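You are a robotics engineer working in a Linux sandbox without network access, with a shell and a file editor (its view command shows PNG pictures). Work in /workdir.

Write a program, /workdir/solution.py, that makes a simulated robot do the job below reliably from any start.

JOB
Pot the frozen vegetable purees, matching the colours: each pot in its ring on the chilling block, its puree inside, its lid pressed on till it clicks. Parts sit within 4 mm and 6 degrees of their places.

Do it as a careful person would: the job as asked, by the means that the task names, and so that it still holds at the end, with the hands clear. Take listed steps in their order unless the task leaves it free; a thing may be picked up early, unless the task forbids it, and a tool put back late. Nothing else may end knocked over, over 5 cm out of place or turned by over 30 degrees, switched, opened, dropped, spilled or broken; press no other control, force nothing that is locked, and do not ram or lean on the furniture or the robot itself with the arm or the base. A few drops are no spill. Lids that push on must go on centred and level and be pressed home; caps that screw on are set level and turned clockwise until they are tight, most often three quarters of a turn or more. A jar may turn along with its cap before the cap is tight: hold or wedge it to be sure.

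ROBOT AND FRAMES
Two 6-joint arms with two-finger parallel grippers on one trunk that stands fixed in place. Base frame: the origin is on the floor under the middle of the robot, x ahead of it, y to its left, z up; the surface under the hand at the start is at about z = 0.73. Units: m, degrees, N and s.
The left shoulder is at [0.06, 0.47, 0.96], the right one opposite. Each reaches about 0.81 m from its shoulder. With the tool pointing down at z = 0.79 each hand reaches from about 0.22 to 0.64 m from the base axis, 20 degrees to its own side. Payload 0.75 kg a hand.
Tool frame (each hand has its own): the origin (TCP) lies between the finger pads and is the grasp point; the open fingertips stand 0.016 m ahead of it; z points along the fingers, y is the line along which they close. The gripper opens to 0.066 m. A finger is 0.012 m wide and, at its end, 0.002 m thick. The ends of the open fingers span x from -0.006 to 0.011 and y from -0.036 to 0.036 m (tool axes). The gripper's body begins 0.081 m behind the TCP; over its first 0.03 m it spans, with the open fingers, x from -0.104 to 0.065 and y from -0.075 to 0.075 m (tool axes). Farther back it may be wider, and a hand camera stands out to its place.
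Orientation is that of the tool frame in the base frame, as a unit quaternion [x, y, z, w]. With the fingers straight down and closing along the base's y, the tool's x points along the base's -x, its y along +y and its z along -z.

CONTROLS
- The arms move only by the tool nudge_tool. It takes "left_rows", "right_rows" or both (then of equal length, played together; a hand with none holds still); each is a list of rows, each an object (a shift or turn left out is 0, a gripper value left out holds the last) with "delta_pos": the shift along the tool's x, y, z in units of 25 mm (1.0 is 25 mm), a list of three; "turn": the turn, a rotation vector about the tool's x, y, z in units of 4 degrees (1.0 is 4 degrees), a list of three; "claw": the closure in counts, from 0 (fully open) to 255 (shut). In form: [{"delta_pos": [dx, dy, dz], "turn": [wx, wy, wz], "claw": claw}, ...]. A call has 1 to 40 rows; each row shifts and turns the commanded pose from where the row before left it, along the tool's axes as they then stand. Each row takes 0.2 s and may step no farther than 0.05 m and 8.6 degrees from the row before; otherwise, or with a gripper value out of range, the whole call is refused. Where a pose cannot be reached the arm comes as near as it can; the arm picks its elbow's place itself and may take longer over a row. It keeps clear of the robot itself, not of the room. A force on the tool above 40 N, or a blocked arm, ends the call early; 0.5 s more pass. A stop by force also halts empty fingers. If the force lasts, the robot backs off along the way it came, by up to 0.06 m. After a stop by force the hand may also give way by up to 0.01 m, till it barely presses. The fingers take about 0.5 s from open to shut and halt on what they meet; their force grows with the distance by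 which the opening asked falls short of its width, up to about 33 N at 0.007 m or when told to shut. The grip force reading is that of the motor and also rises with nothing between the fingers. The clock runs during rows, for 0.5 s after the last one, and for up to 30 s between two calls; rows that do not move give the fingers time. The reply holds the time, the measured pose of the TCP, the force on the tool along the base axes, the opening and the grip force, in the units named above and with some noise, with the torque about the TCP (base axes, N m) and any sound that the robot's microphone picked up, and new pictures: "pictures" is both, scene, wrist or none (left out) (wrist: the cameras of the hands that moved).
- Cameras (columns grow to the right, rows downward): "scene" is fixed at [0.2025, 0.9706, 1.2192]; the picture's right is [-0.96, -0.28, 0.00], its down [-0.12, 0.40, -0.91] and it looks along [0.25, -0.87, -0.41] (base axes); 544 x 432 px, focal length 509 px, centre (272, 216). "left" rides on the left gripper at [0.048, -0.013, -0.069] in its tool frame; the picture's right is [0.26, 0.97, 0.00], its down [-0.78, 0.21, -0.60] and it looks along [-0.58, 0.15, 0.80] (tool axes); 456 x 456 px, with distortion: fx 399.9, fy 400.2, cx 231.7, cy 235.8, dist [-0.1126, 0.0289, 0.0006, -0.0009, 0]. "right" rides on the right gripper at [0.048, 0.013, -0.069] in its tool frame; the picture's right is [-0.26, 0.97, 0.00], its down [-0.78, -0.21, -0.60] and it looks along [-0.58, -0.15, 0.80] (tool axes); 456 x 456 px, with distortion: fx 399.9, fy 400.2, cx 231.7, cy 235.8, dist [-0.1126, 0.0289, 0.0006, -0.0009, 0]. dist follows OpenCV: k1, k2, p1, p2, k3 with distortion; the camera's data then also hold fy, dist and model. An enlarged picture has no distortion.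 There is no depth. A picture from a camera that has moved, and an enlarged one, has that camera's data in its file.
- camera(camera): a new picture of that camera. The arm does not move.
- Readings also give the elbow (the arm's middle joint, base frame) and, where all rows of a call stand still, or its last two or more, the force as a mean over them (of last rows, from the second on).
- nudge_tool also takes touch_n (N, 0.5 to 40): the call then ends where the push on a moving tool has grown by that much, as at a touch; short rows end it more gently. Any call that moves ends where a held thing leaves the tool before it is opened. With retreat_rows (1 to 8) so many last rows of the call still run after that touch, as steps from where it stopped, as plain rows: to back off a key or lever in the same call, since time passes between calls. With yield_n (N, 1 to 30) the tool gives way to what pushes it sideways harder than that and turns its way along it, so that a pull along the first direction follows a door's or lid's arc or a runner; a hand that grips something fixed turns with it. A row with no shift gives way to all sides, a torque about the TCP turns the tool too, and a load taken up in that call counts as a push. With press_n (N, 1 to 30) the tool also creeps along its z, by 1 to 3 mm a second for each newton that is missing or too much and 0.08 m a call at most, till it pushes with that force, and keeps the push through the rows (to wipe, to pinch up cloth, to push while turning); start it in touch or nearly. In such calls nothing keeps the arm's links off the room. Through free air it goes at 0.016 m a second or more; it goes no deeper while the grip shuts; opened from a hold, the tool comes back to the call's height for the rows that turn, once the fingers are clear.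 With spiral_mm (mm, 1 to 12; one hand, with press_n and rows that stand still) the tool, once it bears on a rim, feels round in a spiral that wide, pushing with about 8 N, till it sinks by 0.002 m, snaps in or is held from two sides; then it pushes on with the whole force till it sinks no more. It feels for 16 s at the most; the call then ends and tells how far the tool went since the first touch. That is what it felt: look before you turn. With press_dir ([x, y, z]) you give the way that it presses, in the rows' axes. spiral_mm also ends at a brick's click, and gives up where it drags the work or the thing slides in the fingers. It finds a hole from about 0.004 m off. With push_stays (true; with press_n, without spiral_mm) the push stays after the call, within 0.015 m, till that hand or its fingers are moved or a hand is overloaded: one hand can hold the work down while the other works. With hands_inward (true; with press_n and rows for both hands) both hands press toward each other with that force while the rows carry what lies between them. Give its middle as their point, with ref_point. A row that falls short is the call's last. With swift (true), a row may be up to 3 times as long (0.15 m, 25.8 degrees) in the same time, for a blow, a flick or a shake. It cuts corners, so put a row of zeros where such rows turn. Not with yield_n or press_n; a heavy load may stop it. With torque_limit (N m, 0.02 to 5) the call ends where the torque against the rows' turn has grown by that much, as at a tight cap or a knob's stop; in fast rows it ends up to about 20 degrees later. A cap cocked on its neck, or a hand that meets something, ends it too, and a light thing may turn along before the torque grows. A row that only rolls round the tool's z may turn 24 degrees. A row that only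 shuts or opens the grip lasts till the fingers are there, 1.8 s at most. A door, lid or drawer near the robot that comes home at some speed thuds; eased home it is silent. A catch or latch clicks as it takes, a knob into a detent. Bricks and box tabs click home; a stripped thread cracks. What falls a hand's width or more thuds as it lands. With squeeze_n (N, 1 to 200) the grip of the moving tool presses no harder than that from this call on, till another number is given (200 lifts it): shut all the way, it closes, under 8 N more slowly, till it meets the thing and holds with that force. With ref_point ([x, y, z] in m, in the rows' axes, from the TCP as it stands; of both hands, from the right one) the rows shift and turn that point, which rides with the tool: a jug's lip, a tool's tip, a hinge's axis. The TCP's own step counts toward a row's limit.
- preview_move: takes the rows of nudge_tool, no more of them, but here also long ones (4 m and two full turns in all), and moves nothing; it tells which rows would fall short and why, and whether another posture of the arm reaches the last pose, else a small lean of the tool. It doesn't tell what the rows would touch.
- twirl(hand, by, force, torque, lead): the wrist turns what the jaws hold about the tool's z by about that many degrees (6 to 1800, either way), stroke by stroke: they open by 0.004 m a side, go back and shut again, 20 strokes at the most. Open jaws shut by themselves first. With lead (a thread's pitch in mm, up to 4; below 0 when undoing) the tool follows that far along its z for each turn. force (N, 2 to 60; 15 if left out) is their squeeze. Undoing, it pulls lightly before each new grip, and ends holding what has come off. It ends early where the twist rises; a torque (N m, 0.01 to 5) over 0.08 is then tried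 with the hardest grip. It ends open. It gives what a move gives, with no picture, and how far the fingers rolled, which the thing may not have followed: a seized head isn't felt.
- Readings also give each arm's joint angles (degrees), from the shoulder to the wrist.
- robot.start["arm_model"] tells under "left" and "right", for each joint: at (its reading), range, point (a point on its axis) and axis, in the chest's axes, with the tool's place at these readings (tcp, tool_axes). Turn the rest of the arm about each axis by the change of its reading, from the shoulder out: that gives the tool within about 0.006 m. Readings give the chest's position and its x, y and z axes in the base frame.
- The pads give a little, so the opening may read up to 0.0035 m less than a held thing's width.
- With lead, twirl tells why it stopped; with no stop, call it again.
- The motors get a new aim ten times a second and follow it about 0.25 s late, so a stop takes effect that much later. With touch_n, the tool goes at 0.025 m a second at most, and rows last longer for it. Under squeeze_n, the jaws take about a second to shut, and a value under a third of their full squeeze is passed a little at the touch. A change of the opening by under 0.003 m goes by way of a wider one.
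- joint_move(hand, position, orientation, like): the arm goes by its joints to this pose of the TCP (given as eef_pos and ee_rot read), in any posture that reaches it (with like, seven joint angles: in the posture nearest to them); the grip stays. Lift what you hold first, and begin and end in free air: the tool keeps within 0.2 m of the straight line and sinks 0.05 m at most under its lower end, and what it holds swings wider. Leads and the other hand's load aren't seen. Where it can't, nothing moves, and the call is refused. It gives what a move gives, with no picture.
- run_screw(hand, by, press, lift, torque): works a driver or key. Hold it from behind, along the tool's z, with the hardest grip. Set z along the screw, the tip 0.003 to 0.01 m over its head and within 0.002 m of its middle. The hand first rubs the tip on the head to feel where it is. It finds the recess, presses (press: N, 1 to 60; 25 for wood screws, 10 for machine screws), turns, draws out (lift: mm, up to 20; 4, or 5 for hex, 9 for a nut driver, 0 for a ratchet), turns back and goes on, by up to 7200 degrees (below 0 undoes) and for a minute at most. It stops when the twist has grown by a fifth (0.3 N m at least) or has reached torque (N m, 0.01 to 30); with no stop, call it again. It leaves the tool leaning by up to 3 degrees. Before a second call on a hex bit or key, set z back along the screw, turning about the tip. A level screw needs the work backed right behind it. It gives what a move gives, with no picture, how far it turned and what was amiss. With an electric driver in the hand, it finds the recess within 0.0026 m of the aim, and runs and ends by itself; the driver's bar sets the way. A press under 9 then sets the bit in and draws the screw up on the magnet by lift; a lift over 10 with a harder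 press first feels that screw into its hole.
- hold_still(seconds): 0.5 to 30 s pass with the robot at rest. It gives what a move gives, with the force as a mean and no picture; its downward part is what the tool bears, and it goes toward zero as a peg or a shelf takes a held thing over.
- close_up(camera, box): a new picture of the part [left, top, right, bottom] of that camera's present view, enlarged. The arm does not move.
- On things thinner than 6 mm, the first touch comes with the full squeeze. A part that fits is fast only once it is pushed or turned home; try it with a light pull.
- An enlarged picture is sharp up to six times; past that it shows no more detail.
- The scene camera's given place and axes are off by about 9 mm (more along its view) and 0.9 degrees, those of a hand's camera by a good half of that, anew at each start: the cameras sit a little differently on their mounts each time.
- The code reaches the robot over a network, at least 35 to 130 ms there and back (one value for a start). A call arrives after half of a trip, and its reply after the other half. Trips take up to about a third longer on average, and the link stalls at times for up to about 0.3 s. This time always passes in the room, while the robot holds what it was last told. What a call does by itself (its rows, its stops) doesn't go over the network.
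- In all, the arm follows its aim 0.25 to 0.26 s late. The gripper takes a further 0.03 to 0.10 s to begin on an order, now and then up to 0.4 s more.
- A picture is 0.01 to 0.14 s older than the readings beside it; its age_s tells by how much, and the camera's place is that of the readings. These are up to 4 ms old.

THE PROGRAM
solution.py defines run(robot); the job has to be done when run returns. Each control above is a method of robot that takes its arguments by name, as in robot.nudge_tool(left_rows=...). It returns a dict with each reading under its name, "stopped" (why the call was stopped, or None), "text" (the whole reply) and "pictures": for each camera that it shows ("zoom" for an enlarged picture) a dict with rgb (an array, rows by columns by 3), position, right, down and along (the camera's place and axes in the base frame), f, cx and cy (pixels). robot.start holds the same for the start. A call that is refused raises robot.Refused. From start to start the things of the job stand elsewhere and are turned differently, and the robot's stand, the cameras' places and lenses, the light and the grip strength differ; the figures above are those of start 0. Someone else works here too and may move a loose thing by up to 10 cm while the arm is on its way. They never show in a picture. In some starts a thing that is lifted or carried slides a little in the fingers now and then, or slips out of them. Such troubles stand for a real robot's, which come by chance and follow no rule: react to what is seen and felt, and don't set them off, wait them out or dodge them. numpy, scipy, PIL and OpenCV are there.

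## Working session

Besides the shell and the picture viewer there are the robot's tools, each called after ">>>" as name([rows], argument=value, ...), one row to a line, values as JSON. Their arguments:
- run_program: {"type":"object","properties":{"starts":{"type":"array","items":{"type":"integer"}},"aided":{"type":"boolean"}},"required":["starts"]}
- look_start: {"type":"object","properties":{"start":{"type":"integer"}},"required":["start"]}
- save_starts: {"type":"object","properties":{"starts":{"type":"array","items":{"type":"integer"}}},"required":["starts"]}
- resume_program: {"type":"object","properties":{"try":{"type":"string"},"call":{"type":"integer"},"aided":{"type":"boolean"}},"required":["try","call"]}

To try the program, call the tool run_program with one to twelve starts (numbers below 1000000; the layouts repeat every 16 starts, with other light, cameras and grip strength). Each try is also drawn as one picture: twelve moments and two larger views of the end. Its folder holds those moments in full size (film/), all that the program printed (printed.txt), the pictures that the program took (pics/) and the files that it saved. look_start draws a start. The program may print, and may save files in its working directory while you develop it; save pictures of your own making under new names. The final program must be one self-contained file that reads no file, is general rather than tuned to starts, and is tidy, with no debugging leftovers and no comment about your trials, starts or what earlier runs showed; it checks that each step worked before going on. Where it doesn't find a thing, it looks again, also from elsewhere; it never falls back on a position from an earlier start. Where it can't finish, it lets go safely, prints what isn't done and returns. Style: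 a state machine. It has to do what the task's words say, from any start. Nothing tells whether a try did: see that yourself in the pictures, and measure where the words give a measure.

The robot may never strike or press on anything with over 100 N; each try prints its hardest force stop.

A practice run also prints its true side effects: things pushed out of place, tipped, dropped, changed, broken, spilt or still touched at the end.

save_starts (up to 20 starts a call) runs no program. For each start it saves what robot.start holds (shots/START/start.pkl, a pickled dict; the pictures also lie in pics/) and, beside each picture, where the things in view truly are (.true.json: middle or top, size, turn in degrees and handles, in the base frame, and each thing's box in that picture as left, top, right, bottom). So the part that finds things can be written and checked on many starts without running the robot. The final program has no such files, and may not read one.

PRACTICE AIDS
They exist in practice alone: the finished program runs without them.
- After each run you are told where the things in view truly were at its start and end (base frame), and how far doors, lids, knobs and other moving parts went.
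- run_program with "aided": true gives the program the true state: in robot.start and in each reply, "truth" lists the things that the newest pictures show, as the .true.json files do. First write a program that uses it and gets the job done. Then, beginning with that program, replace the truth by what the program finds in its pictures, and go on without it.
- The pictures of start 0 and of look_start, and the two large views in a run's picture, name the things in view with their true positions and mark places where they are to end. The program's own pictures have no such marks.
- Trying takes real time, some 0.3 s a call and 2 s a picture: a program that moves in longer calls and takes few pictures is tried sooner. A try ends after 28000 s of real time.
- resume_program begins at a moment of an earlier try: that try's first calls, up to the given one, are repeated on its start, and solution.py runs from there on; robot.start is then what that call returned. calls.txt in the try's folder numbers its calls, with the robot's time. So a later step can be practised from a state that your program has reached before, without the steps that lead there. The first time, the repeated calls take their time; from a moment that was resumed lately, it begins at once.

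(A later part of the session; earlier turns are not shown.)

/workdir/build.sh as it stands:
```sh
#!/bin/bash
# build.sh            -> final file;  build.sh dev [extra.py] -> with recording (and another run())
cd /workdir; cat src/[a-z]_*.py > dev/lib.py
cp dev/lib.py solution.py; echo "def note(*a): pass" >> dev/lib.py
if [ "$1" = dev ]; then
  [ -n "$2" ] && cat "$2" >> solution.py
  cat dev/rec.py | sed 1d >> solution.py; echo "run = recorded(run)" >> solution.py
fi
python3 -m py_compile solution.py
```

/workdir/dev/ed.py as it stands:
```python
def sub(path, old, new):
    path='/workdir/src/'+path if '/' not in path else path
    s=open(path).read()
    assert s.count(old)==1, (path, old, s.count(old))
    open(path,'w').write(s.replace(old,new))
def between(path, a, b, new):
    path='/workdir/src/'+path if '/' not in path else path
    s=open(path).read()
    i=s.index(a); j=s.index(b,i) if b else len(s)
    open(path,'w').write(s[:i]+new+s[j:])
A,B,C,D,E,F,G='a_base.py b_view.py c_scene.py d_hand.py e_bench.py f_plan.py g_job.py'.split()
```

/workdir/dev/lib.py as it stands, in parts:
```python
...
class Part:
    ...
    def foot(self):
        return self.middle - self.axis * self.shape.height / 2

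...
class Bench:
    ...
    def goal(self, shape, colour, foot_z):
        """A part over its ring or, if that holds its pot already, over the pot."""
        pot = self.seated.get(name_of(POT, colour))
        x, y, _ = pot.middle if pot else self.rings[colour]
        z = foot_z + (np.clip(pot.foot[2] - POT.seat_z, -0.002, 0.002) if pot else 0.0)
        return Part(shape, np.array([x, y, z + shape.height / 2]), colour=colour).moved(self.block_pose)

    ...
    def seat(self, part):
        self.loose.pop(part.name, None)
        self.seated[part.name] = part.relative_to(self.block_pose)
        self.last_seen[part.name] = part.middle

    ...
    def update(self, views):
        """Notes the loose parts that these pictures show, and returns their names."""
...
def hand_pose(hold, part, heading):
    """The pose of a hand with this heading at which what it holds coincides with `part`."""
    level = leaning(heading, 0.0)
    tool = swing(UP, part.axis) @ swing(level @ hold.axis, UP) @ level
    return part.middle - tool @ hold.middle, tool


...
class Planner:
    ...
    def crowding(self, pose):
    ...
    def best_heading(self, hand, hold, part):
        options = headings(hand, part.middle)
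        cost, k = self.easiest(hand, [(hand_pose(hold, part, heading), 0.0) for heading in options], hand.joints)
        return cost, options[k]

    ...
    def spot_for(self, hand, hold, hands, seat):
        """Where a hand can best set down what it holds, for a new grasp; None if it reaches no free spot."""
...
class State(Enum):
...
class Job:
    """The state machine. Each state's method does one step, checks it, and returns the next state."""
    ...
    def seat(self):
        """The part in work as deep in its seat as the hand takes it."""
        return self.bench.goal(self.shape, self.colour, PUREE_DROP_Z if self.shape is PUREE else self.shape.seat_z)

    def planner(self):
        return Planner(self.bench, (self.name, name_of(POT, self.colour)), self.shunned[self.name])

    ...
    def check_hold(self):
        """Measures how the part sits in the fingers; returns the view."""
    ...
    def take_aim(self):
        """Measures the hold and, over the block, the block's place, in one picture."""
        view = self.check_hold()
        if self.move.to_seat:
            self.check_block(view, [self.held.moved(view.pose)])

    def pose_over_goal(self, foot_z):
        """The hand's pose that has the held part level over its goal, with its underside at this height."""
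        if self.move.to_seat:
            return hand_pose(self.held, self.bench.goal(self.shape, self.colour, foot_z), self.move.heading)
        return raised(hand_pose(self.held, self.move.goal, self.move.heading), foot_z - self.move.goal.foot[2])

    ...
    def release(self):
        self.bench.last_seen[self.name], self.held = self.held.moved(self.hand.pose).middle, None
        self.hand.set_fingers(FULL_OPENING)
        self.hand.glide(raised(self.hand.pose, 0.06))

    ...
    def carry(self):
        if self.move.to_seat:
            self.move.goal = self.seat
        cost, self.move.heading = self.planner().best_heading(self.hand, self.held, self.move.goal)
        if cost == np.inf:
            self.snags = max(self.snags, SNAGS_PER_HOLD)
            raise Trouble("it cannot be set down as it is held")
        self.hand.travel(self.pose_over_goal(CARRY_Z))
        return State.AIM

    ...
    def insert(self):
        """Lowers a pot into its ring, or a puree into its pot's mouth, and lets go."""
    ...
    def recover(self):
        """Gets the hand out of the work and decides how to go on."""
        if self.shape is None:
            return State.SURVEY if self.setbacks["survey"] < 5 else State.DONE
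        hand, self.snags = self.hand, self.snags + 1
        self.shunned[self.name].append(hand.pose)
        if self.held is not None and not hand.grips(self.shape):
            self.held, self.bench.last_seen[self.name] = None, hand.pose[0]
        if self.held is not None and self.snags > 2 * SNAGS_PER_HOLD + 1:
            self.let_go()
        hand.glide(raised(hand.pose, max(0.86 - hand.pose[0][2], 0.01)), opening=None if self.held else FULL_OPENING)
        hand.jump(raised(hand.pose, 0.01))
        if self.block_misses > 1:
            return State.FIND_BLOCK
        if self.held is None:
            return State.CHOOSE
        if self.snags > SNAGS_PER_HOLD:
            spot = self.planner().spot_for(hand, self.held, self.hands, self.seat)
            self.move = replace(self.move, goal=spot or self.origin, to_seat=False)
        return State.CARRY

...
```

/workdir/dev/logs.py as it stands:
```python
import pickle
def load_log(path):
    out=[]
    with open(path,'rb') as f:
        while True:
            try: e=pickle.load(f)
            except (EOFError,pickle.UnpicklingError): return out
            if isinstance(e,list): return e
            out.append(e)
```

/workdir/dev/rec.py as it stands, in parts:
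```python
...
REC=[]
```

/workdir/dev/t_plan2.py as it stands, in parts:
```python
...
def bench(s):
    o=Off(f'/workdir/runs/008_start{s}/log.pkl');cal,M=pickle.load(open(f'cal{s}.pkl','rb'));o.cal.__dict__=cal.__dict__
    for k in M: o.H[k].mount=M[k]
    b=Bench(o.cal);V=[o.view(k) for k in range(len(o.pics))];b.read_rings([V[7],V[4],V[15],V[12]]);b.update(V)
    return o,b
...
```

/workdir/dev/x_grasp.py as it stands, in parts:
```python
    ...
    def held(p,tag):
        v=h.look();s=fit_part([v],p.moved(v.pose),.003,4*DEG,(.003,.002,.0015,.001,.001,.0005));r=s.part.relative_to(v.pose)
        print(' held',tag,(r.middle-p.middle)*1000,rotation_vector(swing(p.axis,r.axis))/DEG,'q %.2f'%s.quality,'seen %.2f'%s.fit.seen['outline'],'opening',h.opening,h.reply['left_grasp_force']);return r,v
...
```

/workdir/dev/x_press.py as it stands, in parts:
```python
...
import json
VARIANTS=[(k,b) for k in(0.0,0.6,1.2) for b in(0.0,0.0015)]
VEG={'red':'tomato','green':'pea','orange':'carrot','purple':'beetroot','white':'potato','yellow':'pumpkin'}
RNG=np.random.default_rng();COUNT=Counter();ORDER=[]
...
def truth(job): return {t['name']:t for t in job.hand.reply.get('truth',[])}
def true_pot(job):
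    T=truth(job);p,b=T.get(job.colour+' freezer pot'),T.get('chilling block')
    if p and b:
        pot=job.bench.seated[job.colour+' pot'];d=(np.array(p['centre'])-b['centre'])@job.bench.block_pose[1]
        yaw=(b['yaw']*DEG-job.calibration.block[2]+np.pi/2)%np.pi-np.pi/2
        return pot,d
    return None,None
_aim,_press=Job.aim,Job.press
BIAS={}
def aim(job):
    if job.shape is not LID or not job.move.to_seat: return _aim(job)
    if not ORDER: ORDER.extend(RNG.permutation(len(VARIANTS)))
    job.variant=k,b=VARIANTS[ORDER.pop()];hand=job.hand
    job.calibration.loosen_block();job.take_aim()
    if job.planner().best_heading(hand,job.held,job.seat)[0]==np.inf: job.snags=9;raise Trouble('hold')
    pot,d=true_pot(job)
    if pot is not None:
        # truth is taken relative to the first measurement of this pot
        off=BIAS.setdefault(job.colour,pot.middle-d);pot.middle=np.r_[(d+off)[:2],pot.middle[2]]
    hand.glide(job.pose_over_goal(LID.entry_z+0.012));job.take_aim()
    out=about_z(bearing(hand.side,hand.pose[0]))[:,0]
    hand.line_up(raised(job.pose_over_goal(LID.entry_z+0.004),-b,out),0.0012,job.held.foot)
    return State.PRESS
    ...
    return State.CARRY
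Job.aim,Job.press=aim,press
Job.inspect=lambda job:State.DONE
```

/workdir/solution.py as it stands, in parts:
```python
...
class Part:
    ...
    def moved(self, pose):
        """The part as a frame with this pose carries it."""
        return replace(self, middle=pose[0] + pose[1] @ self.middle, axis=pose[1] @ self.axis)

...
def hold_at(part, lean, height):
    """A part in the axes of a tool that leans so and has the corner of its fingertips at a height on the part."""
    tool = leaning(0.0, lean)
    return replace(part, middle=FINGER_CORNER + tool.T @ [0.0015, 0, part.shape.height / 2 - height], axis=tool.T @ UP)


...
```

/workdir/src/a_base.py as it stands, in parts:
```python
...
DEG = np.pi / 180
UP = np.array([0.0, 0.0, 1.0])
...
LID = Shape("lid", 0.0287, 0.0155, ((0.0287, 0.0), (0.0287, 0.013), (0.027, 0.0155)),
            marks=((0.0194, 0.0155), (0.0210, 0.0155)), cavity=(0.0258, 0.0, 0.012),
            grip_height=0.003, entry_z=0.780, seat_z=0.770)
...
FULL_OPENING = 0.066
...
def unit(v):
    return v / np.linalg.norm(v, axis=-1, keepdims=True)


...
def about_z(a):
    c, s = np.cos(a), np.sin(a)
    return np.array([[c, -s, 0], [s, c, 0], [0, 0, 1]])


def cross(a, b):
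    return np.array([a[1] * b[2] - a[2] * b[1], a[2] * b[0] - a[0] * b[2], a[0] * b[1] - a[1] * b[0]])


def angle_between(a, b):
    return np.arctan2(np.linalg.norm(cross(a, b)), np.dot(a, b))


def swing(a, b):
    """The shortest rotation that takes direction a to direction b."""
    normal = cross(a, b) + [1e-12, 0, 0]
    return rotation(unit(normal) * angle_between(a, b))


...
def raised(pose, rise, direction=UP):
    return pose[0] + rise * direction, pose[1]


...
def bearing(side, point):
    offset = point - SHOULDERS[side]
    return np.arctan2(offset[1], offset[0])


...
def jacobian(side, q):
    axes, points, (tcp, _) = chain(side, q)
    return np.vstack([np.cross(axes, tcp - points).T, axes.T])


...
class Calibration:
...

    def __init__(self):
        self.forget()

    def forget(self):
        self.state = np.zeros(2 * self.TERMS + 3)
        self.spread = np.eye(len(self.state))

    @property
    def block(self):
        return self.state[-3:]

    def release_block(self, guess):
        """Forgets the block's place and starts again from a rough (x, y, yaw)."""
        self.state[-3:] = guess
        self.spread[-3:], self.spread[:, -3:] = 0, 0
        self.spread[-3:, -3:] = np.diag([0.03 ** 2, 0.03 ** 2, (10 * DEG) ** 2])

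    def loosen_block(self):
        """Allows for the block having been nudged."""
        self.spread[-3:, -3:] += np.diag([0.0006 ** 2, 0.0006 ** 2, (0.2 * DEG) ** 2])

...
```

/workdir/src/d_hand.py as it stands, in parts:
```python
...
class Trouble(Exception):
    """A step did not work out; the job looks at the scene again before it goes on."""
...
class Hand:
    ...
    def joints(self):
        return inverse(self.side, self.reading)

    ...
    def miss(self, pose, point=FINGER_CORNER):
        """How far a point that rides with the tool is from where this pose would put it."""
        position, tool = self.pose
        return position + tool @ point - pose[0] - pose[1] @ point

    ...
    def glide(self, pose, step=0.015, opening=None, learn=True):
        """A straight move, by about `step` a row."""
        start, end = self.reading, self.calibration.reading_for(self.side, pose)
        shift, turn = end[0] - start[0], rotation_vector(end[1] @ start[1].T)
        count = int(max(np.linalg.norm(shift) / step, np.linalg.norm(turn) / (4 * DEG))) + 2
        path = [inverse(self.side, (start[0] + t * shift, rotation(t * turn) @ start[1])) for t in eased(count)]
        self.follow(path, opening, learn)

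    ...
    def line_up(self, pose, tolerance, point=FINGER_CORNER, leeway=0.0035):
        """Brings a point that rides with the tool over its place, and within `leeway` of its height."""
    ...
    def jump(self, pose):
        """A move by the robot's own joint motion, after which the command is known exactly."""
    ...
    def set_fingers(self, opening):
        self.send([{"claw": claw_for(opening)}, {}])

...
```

```bash
cd /workdir/dev; cat > r_trials.py <<'E'
import json,glob,sys,numpy as np
np.set_printoptions(precision=1,suppress=True,linewidth=220,formatter={'float':lambda x:'%4.1f'%x})
T=[dict(json.loads(l),run=f.split('/')[-2][4:]) for f in sorted(glob.glob('/workdir/runs/%s*/trials.txt'%sys.argv[1])) for l in open(f)]
for t in T: t['ok']=t['clicked'] or (t['m1'][2]<4.5 and t.get('pivot',0)<7)
for key in sorted({(t['k'],t['b']) for t in T}):
    A=[t for t in T if (t['k'],t['b'])==key];G=[t for t in A if t['ok']]
    print(key,'n',len(A),'ok',len(G),'clicked',sum(t['clicked'] for t in A),'/',sum(t['last'] for t in A),'dt %.1f'%np.mean([t['dt'] for t in G]),'m0',np.mean([t['m0'] for t in A],0),'m1',np.mean([t['m1'] for t in G],0),np.std([t['m1'] for t in G],0),'pot tilt %.1f'%np.nanmean([t['s1'][4] for t in G]),'pivot>7:',sum(t.get('pivot',0)>7 for t in A))
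    if len(sys.argv)>2:
      for t in A:
        if not t['ok']: print('    ',t['run'],t['n'],t['colour'][:3],'L' if t['last'] else ' ','elb %.0f'%t['elbow'],np.array(t['m0']),np.array(t['m1']),np.array(t['s0'][:5]),np.array(t['s1'][:5]),'%.0fs piv %.0f'%(t['dt'],t.get('pivot',0)))
E
python3 r_trials.py 017 v; grep -h '!!!' ../runs/017*/notes.txt | sed 's/\[[0-9]*\] !!! //' | cut -c1-100 | sort | uniq -c | sort -rn
```

```text
(0.0, 0.0) n 13 ok 4 clicked 1 / 0 dt 12.8 m0 [ 0.0 -0.0 13.6] m1 [ 0.8  0.4  1.1] [ 1.9  1.2  1.4] pot tilt 2.0 pivot>7: 5
     start13 224 red   elb 48 [-0.4  0.2 13.4] [ 1.7 -0.4  6.4] [ 0.0  0.0 34.0  0.0  0.0] [ 1.4 -0.0 28.0  1.0  0.0] 14s piv 1
     start13 328 pur   elb 50 [ 0.6 -0.7 14.4] [ 6.1 -1.0 10.1] [ nan  nan  nan  nan  0.0] [ nan  nan  nan  nan  2.0] 19s piv 1
     start14 357 ora   elb 54 [-0.0  1.2 11.6] [ 7.1 -1.3  8.3] [ 0.8  0.6 31.0  0.0  0.0] [ 7.0 -1.1 29.0 19.0  0.0] 8s piv 22
     start14 413 ora   elb 74 [-0.4 -1.0 15.0] [-0.6 -0.5 10.1] [ 5.0 -0.0 35.0  0.0  0.0] [ 6.0  2.0 30.0  1.0  1.0] 19s piv 1
     start14 592 pur   elb 74 [-0.5  1.0 14.1] [ 3.5 -1.2  4.1] [ nan  nan  nan  nan  0.0] [ nan  nan  nan  nan  4.0] 12s piv 8
     start14 689 whi   elb 59 [-0.1  0.4 16.1] [ 6.9  2.5  7.7] [ nan  nan  nan  nan  0.0] [ nan  nan  nan  nan  0.0] 6s piv 15
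     start4 279 gre   elb 50 [ 0.8 -0.0 12.3] [ 7.2  0.8  5.1] [ 1.4  0.1 33.0  1.0  0.0] [ 3.5  1.0 25.0 10.0  3.0] 5s piv 12
     start7 212 red   elb 51 [ 0.3 -0.3 13.4] [ 5.3  3.1  8.2] [ 0.8 -0.6 33.0  1.0  0.0] [ 5.5  2.0 28.0 17.0  0.0] 4s piv 12
     start7 407 pur   elb 48 [ 0.8 -0.7 12.7] [ 5.5 -0.1  9.4] [ nan  nan  nan  nan  0.0] [ nan  nan  nan  nan  0.0] 19s piv 2
(0.0, 0.0015) n 15 ok 12 clicked 4 / 2 dt 9.3 m0 [-1.6  0.2 14.1] m1 [ 2.1 -0.1  0.4] [ 1.1  1.1  2.3] pot tilt 0.9 pivot>7: 0
     start14 401 ora   elb 73 [-1.2 -0.4 13.4] [ 2.4  0.4  9.4] [ 3.6  0.2 33.0  1.0  0.0] [ 3.2  2.4 29.0  4.0  0.0] 19s piv 6
     start14 633 pur   elb 68 [-2.4  0.1 14.7] [ 1.1 -0.9 10.1] [ nan  nan  nan  nan  0.0] [ nan  nan  nan  nan  0.0] 19s piv 1
     start4 290 gre   elb 46 [-1.2 -0.0 14.9] [ 3.1 -0.2  7.9] [-2.2  0.5 35.0  2.0  0.0] [ 1.4  0.1 28.0  3.0  1.0] 10s piv 7
(0.6, 0.0) n 13 ok 8 clicked 6 / 2 dt 10.4 m0 [-0.0  0.1 14.4] m1 [ 1.2 -0.1  0.9] [ 1.5  1.0  2.2] pot tilt 1.4 pivot>7: 2
     start13 453 yel   elb 71 [-0.9  0.7 15.9] [-1.6 -0.2  8.0] [ nan  nan  nan  nan  0.0] [ nan  nan  nan  nan  2.0] 19s piv 1
     start14 426 ora   elb 77 [-0.1 -0.6 14.5] [-1.3  1.1  7.0] [ 5.8  0.6 34.0  1.0  0.0] [ 2.4  1.8 28.0 13.0  0.0] 18s piv 14
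     start14 776 yel   elb 54 [ 0.9  0.8 17.5] [ 0.5 -6.9 12.8] [ nan  nan  nan  nan  2.0] [ nan  nan  nan  nan  3.0] 18s piv 7
     start14 824 yel   elb 74 [-0.8 -0.1 13.8] [ 0.7  1.0  5.4] [ nan  nan  nan  nan  0.0] [ nan  nan  nan  nan  0.0] 4s piv 12
     start7 312 ora   elb 58 [ 0.7  0.1 16.5] [ 1.2  0.6 10.6] [ 1.4 -0.2 36.0  1.0  0.0] [ 2.4  1.8 30.0  5.0  2.0] 19s piv 5
(0.6, 0.0015) n 13 ok 7 clicked 4 / 1 dt 12.5 m0 [-1.4 -0.1 14.3] m1 [ 0.3  0.9  1.1] [ 0.8  1.1  2.2] pot tilt 1.1 pivot>7: 2
     start13 338 pur   elb 52 [-2.1  0.8 14.4] [-0.8 -0.5  6.0] [ nan  nan  nan  nan  0.0] [ nan  nan  nan  nan  0.0] 5s piv 17
     start13 422 yel   elb 70 [-1.2 -0.3 14.3] [-1.0 -1.6  9.3] [ nan  nan  nan  nan  0.0] [ nan  nan  nan  nan  2.0] 19s piv 0
     start13 494 yel L elb 68 [-2.5  0.0 15.2] [-1.0 -1.3  9.9] [ nan  nan  nan  nan  0.0] [ nan  nan  nan  nan  0.0] 19s piv 0
     start14 613 pur   elb 80 [-0.9 -0.5 16.6] [ 1.2 -1.4  3.7] [ nan  nan  nan  nan  0.0] [ nan  nan  nan  nan  0.0] 14s piv 8
     start14 713 whi   elb 73 [-1.5 -0.2 15.0] [ 1.9  1.4  8.8] [ nan  nan  nan  nan  0.0] [ nan  nan  nan  nan  2.0] 19s piv 0
     start14 724 whi   elb 73 [-1.2 -0.0 14.5] [ 0.2  0.2  9.0] [ nan  nan  nan  nan  0.0] [ nan  nan  nan  nan  3.0] 19s piv 0
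(1.2, 0.0) n 15 ok 8 clicked 5 / 1 dt 12.9 m0 [-0.2  0.1 13.8] m1 [-1.7 -0.2  1.9] [ 2.1  0.9  3.5] pot tilt 1.8 pivot>7: 4
     start13 369 pur   elb 60 [-1.1 -0.2 15.8] [-1.0  2.2  6.7] [ nan  nan  nan  nan  0.0] [ nan  nan  nan  nan  1.0] 6s piv 14
     start13 484 yel L elb 68 [ 0.4 -0.3 15.5] [-15.7  1.0  8.4] [ nan  nan  nan  nan  0.0] [ nan  nan  nan  nan  0.0] 17s piv 1
     start14 384 ora   elb 51 [-0.0 -0.5 11.5] [-4.7 -0.6  2.0] [ 4.4  0.8 31.0  1.0  0.0] [ 1.4 -0.2 23.0 12.0  0.0] 19s piv 14
     start14 603 pur   elb 83 [-0.0  0.2 14.7] [-7.2  0.1  8.9] [ nan  nan  nan  nan  3.0] [ nan  nan  nan  nan  0.0] 19s piv 4
     start14 764 yel   elb 51 [-0.9  0.5 13.0] [-3.0 -0.2  4.8] [ nan  nan  nan  nan  0.0] [ nan  nan  nan  nan  0.0] 5s piv 15
     start7 376 pur   elb 77 [ 0.1 -0.1 14.7] [-6.3  3.2  8.8] [ nan  nan  nan  nan  0.0] [ nan  nan  nan  nan  1.0] 18s piv 1
     start7 438 whi   elb 57 [-0.5 -0.5 14.8] [-4.2 -1.1  7.0] [ nan  nan  nan  nan  0.0] [ nan  nan  nan  nan  0.0] 5s piv 16
(1.2, 0.0015) n 13 ok 6 clicked 2 / 0 dt 15.3 m0 [-1.5  0.1 14.9] m1 [-3.5  0.6  0.4] [ 1.7  1.5  2.5] pot tilt 2.0 pivot>7: 5
     start13 443 yel   elb 70 [-2.4  0.3 14.5] [-10.4  1.8  9.0] [ nan  nan  nan  nan  0.0] [ nan  nan  nan  nan  0.0] 19s piv 1
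     start14 367 ora   elb 57 [-2.2  0.6 14.1] [-16.3  5.5  2.0] [-2.6  1.8 36.0  1.0  0.0] [-7.7  5.5 24.0 24.0  0.0] 17s piv 21
     start14 623 pur   elb 67 [-0.5 -0.1 14.8] [-2.3 -2.4  9.7] [ nan  nan  nan  nan  0.0] [ nan  nan  nan  nan  0.0] 16s piv 0
     start14 790 yel   elb 49 [-1.6  0.5 15.1] [-10.6 -3.3  3.3] [ nan  nan  nan  nan  0.0] [ nan  nan  nan  nan  4.0] 21s piv 23
     start14 835 yel   elb 57 [-0.9  0.5 13.2] [-1.7  2.3  6.2] [ nan  nan  nan  nan  0.0] [ nan  nan  nan  nan  0.0] 4s piv 16
     start4 357 ora   elb 47 [-1.3 -0.0 15.7] [-3.8  2.3 11.9] [-0.8 -0.6 36.0  2.0  0.0] [-3.4  1.2 33.0 21.0  0.0] 6s piv 20
     start7 386 pur   elb 76 [-2.0  0.4 15.4] [-3.1 -1.0  9.3] [ nan  nan  nan  nan  0.0] [ nan  nan  nan  nan  0.0] 9s piv 17
      7 orange lid, carry: it cannot be set down as it is held
      4 orange lid, search: it is nowhere to be seen
      3 orange lid, aim: the block is not where it was
      2 Not done: orange lid
      2 All six pots are filled and their lids have clicked.
      1 yellow pot, grasp: it does not show under the hand
      1 yellow lid, carry: it cannot be set down as it is held
      1 white lid, carry: it cannot be set down as it is held
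      1 red pot, grasp: it does not show under the hand
      1 red lid, approach: it is not where it was
      1 purple pot, insert: it does not go down all the way
      1 purple lid, carry: it cannot be set down as it is held
      1 orange pot, insert: it does not go down all the way
      1 orange lid, grasp: it does not show under the hand
      1 green pot, grasp: the fingers did not close on it
```

```bash
cd /workdir/dev; cat > /tmp/e1.py <<'E'
import sys; sys.path.insert(0,'/workdir/dev')
from ed import *
sub(G,'''    def planner(self):''','''    @property
    def hold(self):
        """The hold that the hand is posed by. A part that has turned in the fingers is set aside as it hangs."""
        return self.held if self.move.to_seat else replace(self.held, axis=self.move.hold.axis)

    def planner(self):''')
sub(G,'''        if self.move.to_seat:
            return hand_pose(self.held, self.bench.goal(self.shape, self.colour, foot_z), self.move.heading)
        return raised(hand_pose(self.held, self.move.goal, self.move.heading), foot_z - self.move.goal.foot[2])''',
'''        goal = self.seat if self.move.to_seat else self.move.goal
        if self.move.to_seat:
            return hand_pose(self.hold, self.bench.goal(self.shape, self.colour, foot_z), self.move.heading)
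        return raised(hand_pose(self.hold, goal, self.move.heading), foot_z - goal.foot[2])''')
sub(G,"best_heading(self.hand, self.held, self.move.goal)","best_heading(self.hand, self.hold, self.move.goal)")
sub(G,'''            spot = self.planner().spot_for(hand, self.held, self.hands, self.seat)
            self.move = replace(self.move, goal=spot or self.origin, to_seat=False)
''','''            self.move.to_seat = False
            self.move.goal = self.planner().spot_for(hand, self.hold, self.hands, self.seat) or self.origin
''')
s=open('x_press.py').read()
s=s.replace("VARIANTS=[(k,b) for k in(0.0,0.6,1.2) for b in(0.0,0.0015)]","VARIANTS=[(0,.0015,'plain'),(5,.0015,'plain'),(5,.003,'plain'),(8,.003,'plain'),(5,.003,'sweep'),(8,.003,'sweep')]")
a=s.index("def aim(job):");b=s.index("Job.aim,Job.press=aim,press")
s=s[:a]+'''def dipped(job,z,al,b):
    pose=job.pose_over_goal(z);foot=pose[0]+pose[1]@job.held.foot;ahead=unit(cross(pose[1][:,1],UP)*-1)
    ahead*=np.sign(ahead@about_z(job.move.heading)[:,0])
    tool=swing(UP,UP*np.cos(al*DEG)-ahead*np.sin(al*DEG))@pose[1]
    return (foot-b*ahead+UP*LID.radius*np.sin(al*DEG)-tool@job.held.foot,tool),ahead
def aim(job):
    if job.shape is not LID or not job.move.to_seat: return _aim(job)
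    hand=job.hand
    job.calibration.loosen_block();job.take_aim()
    if job.planner().best_heading(hand,job.held,job.seat)[0]==np.inf: job.snags=9;raise Trouble('hold')
    pot,d=true_pot(job)
    if pot is not None:
        off=BIAS.setdefault(job.colour,pot.middle-d);pot.middle=np.r_[(d+off)[:2],pot.middle[2]]
    if not ORDER: ORDER.extend(RNG.permutation(len(VARIANTS)))
    job.variant=al,b,mode=VARIANTS[ORDER.pop()]
    if job.planner().crowding(dipped(job,LID.seat_z-0.004,al,b)[0])>30: job.variant=al,b,mode=VARIANTS[0]
    hand.glide(dipped(job,LID.entry_z+0.011,al,b)[0]);job.take_aim()
    hand.line_up(dipped(job,LID.entry_z+0.003,al,b)[0],0.0012,job.held.foot)
    return State.PRESS
def push(hand,force,share,rows):
    levers=jacobian(hand.side,hand.joints)[:3];way=unit(share*unit(levers@(hand.COMPLIANCE*levers[2]))+(1-share)*UP)
    hand.reply=hand.robot.nudge_tool(**{f"{hand.side}_rows":rows},press_n=force,press_dir=(-way@hand.pose[1]).tolist())
    hand.command,hand.adrift=hand.reading,True
    return "snap" in str(hand.reply.get("heard",""))
def press(job):
    hand=job.hand;al,b,mode=job.variant;COUNT[job.colour]+=1;last=COUNT[job.colour]>=5
    ahead=dipped(job,.78,al,b)[1];R=np.column_stack([ahead,cross(UP,ahead),UP]);miss=lambda:list(hand.miss(job.pose_over_goal(LID.seat_z),job.held.foot)@R*1000)
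    def st():
        T=truth(job);l,p,bl=T.get(job.colour+' pot lid'),T.get(job.colour+' freezer pot'),T.get('chilling block')
        return (list((np.array(l['centre'])-p['centre'])@R*1000)+[l['tilt']] if l and p else [np.nan]*4)+[p['tilt'] if p else np.nan]+(list(np.array(bl['centre'])@R*1000)[:2] if bl else [np.nan]*2)
    row=dict(k='%d %s'%(al,mode),b=b,last=last,m0=miss(),s0=st(),elbow=hand.joints[2]/DEG,colour=job.colour,side=hand.side,lean=angle_between(job.held.axis,-UP)/DEG,turn=(job.move.heading-bearing(hand.side,hand.pose[0]))/DEG);t0=hand.reply['time']
    step={"delta_pos":(ahead@hand.pose[1]*0.001/0.025).tolist()}
    clicked=push(hand,5,0.0,[{},{},{}]) if mode=='plain' else push(hand,3,0.0,[step]*4+[{},{}])
    row.update(m1=miss(),s1=st(),dt=hand.reply['time']-t0,n=REC[0].n,clicked=clicked,stop=hand.reply['stopped'],f=hand.reply.get(hand.side+'_mean force'))
    if not clicked and last:
        share=float(RNG.choice([0.5,1.0]));clicked=push(hand,16,share,[{},{}]);row.update(share=share,m2=miss(),s2=st(),clicked2=clicked)
    hand.jump(raised(hand.pose,0.004 if clicked else 0.012))
    if clicked:
        job.bench.seat(job.seat);open('trials.txt','a').write(json.dumps(row)+'\\n');job.release();return State.CHOOSE
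    hand.glide(raised(hand.pose,0.025),0.008,learn=False)
    before=job.held;job.check_hold();row['pivot']=angle_between(before.axis,job.held.axis)/DEG
    open('trials.txt','a').write(json.dumps(row)+'\\n')
    if COUNT[job.colour]>7: job.snags=9;job.setbacks[job.name]=99;raise Trouble('enough')
    return State.CARRY
'''+s[b:]
s=s.replace("hand.jump(raised(hand.pose,0.004 if clicked else 0.012))\n    if clicked:\n","if clicked: hand.set_fingers(FULL_OPENING)\n    hand.jump(raised(hand.pose,0.012))\n    if clicked:\n")
open('x_press.py','w').write(s)
E
python3 /tmp/e1.py; cd ..; ./build.sh dev dev/x_press.py; grep -n "joint_move" -A12 dev/x_lid.py | head -30; python3 - <<'E'
import sys; sys.path.insert(0,'/workdir/dev')
from replay import *
log=load_log('/workdir/runs/017_start4/log.pkl');n=0
for i,(name,k,r) in enumerate(log):
    if name=='joint_move' and i>100 and n<8:
        s=k['hand'];p=[x for x in log[:i] if isinstance(x[2],dict) and 'time' in x[2]][-1][2];n+=1
        print(i,(np.array(k['position'])-p[s+'_eef_pos'])*1000,(np.array(r[s+'_eef_pos'])-k['position'])*1000,r['time']-p['time'])
E
```

```text
246 [ 0.05 -0.05 10.  ] [ -3.05  -1.95 -11.3 ] 1.5
268 [ 0.06 -0.05 10.01] [ -2.56  -2.35 -12.71] 0.7999999999999545
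281 [ 0.06 -0.05 10.  ] [ -2.86  -2.25 -12.8 ] 0.8000000000000682
292 [ 0.07 -0.01 10.01] [ -2.37  -1.59 -12.41] 0.8999999999999773
306 [ 0.04 -0.09 10.05] [ -1.44  -2.21 -13.55] 1.2999999999999545
314 [-0.03 -0.04 10.02] [ -4.27   0.54 -10.22] 0.7999999999999545
359 [0.08 0.15 9.99] [ -4.28   2.15 -12.29] 0.7999999999999545
362 [0.08 0.14 9.99] [ -3.18   1.96 -10.79] 0.8999999999999773
```

```bash
cd /workdir/dev; python3 - <<'E'
from replay import *
import glob
np.set_printoptions(precision=1)
for f in sorted(glob.glob('/workdir/runs/017*/log.pkl'))[:2]:
  log=load_log(f);n=0
  for i,(name,k,r) in enumerate(log):
    if 'spiral_mm' in k and not r.get('heard') and k['press_n']==6 and n<10:
        s='left' if 'left_rows' in k else 'right';P=lambda j:np.array(log[j][2][s+'_eef_pos'])*1000;n+=1
        print(i,str(r['stopped'])[30:60],'press',P(i)-P(i-1),r.get(s+'_mean force'),'ease',P(i+1)-P(i),log[i+1][2][s+'_force'],'glide',P(i+2)-P(i+1))
E
```

```text
223  it sank and bears again, or i press [ -1.2  -1.8 -16.4] [-0.01, 1.81, 7.0] ease [2.5 2.  8.7] [5.6, 6.2, -3.2] glide [ 2.6  0.9 43.7]
233  press [ -3.9  -2.  -18.8] [2.55, 2.58, 7.6] ease [-0.7 -0.8  0.8] [9.1, 8.5, 0.1] glide [-5.9 -4.9 19.7]
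284  it sank and bears again, or i press [  0.5   1.8 -15. ] [0.93, 0.5, 7.31] ease [0.3 0.7 1.7] [0.7, 0.6, -4.4] glide [ 1.2  3.3 36.9]
317  it sank and bears again, or i press [  1.9   0.8 -16.6] [-1.56, -0.77, 4.64] ease [1.1 1.7 4.3] [3.5, 1.3, -3.6] glide [ 4.1  3.  43.4]
327  press [ 3.3  2.9 -4.9] [0.16, 0.11, 7.53] ease [0.8 0.3 0.4] [1.8, 0.3, 2.5] glide [ 2.  -0.7 23.9]
337  it sank and bears again, or i press [ -0.1  -1.6 -10.5] [2.71, 2.75, 6.38] ease [1.3 1.1 1.8] [0.2, 0.6, -4.8] glide [ 4.4  3.9 43.7]
368  it sank and bears again, or i press [ -3.7  -0.1 -14. ] [2.09, 1.62, 6.52] ease [2.  1.2 4.6] [2.3, 2.9, -2.9] glide [ 3.6  3.4 43.7]
421  press [ 0.2 -2.  -4.9] [0.55, 0.17, 8.11] ease [ 1.1  1.2 -0.1] [1.3, 1.5, 1.9] glide [ 2.5  0.1 25.2]
432  it sank and bears again, or i press [  0.2  -0.7 -15.6] [-2.24, -1.42, 5.33] ease [0.7 0.9 1.7] [1.1, 1.2, -3.3] glide [ 5.3  2.3 39.1]
442  press [-5.3 -3.5 -5.7] [2.46, 1.43, 8.43] ease [-1.  -1.7  0.2] [6.3, 5.1, -1.2] glide [-2.7 -3.3 26.4]
271  it sank and bears again, or i press [  0.2   0.7 -14. ] [1.84, 2.11, 5.12] ease [1.3 1.7 3.2] [4.6, 4.1, -1.4] glide [ 5.7  3.1 43.7]
281  it sank and bears again, or i press [  1.2   1.  -15.4] [-1.39, -1.6, 5.74] ease [1.9 1.8 5.2] [-1.9, -1.5, -2.2] glide [ 3.3  1.2 40.5]
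356 it sank and bears again, or is press [ 2.1 -5.4 -8. ] [-0.02, -0.1, 6.39] ease [ 1.  -0.8  3.9] [0.8, 0.0, -3.6] glide [ 3.1 -2.1 44.2]
366  press [-10.3  11.8 -11.7] [3.64, -1.79, 7.57] ease [ 0.  -0.2 -0.1] [10.0, -4.1, -0.7] glide [-8.9 -1.  19. ]
383  press [ -5.    2.6 -10. ] [1.86, -1.72, 8.22] ease [0.4 0.2 0. ] [1.0, -1.2, -0.8] glide [ 1.8  0.6 31. ]
400  press [ 1.8 -2.9 -4.7] [-0.67, 0.05, 7.76] ease [0.5 0.8 0.3] [-1.0, 0.4, 2.4] glide [ 1.5  5.3 24.6]
412  press [-0.2 -0.3 -5.2] [0.1, -0.08, 7.95] ease [0.1 0.5 0.4] [3.1, -3.7, 0.9] glide [-3.3  4.4 22.9]
425 it sank and bears again, or is press [ -1.1   2.5 -10. ] [-0.1, -0.35, 8.02] ease [ 1.1 -0.6  2.5] [0.5, -0.4, -3.1] glide [ 1.3 -2.  36.8]
591  it sank and bears again, or i press [  1.7  -0.9 -14.8] [-0.73, 0.85, 6.9] ease [1.6 1.4 4.6] [2.1, 3.0, -2.3] glide [ 2.9  1.8 41.3]
602  press [-7.2 -2.9 -6. ] [2.26, 2.51, 8.28] ease [ 0.8 -1.2  0.4] [-2.0, 0.3, 2.0] glide [ 7.3 -9.1 24.9]
```

```bash
cd /workdir/dev; python3 - <<'E'
s=open('x_press.py').read()
s=s.replace("if clicked: hand.set_fingers(FULL_OPENING)\n    hand.jump(raised(hand.pose,0.012))\n    if clicked:\n","if clicked:\n")
s=s.replace("hand.glide(raised(hand.pose,0.025),0.008,learn=False)\n","hand.glide(raised(hand.pose,0.035),0.006,learn=False);row['up']=miss()\n    if row['up'][2]<30: hand.glide(raised(hand.pose,0.025),0.008,learn=False)\n    hand.jump(raised(hand.pose,0.01))\n")
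open('x_press.py','w').write(s)
E
cd ..; ./build.sh dev dev/x_press.py; cd dev; python3 - <<'E'
import sys;sys.path.insert(0,'/workdir');import numpy as np
import solution as m
from types import SimpleNamespace as N
hold=m.hold_at(m.Part(m.LID,np.zeros(3)),0.5,.003);goal=m.Part(m.LID,np.array([.5,0,.79]))
job=N(held=hold,move=N(heading=.6),pose_over_goal=lambda z:m.hand_pose(hold,goal,.6))
p,a=m.dipped(job,.78,8,.003);q=hold.moved(p);print(a,q.axis,q.foot-goal.foot,m.angle_between(p[1][:,2],-m.UP)/m.DEG)
E
```

```text
[ 0.82533561  0.56464247 -0.        ] [-0.11486452 -0.07858304  0.99026807] [-0.00247601 -0.00169393  0.00399427] 36.64788975654116
```

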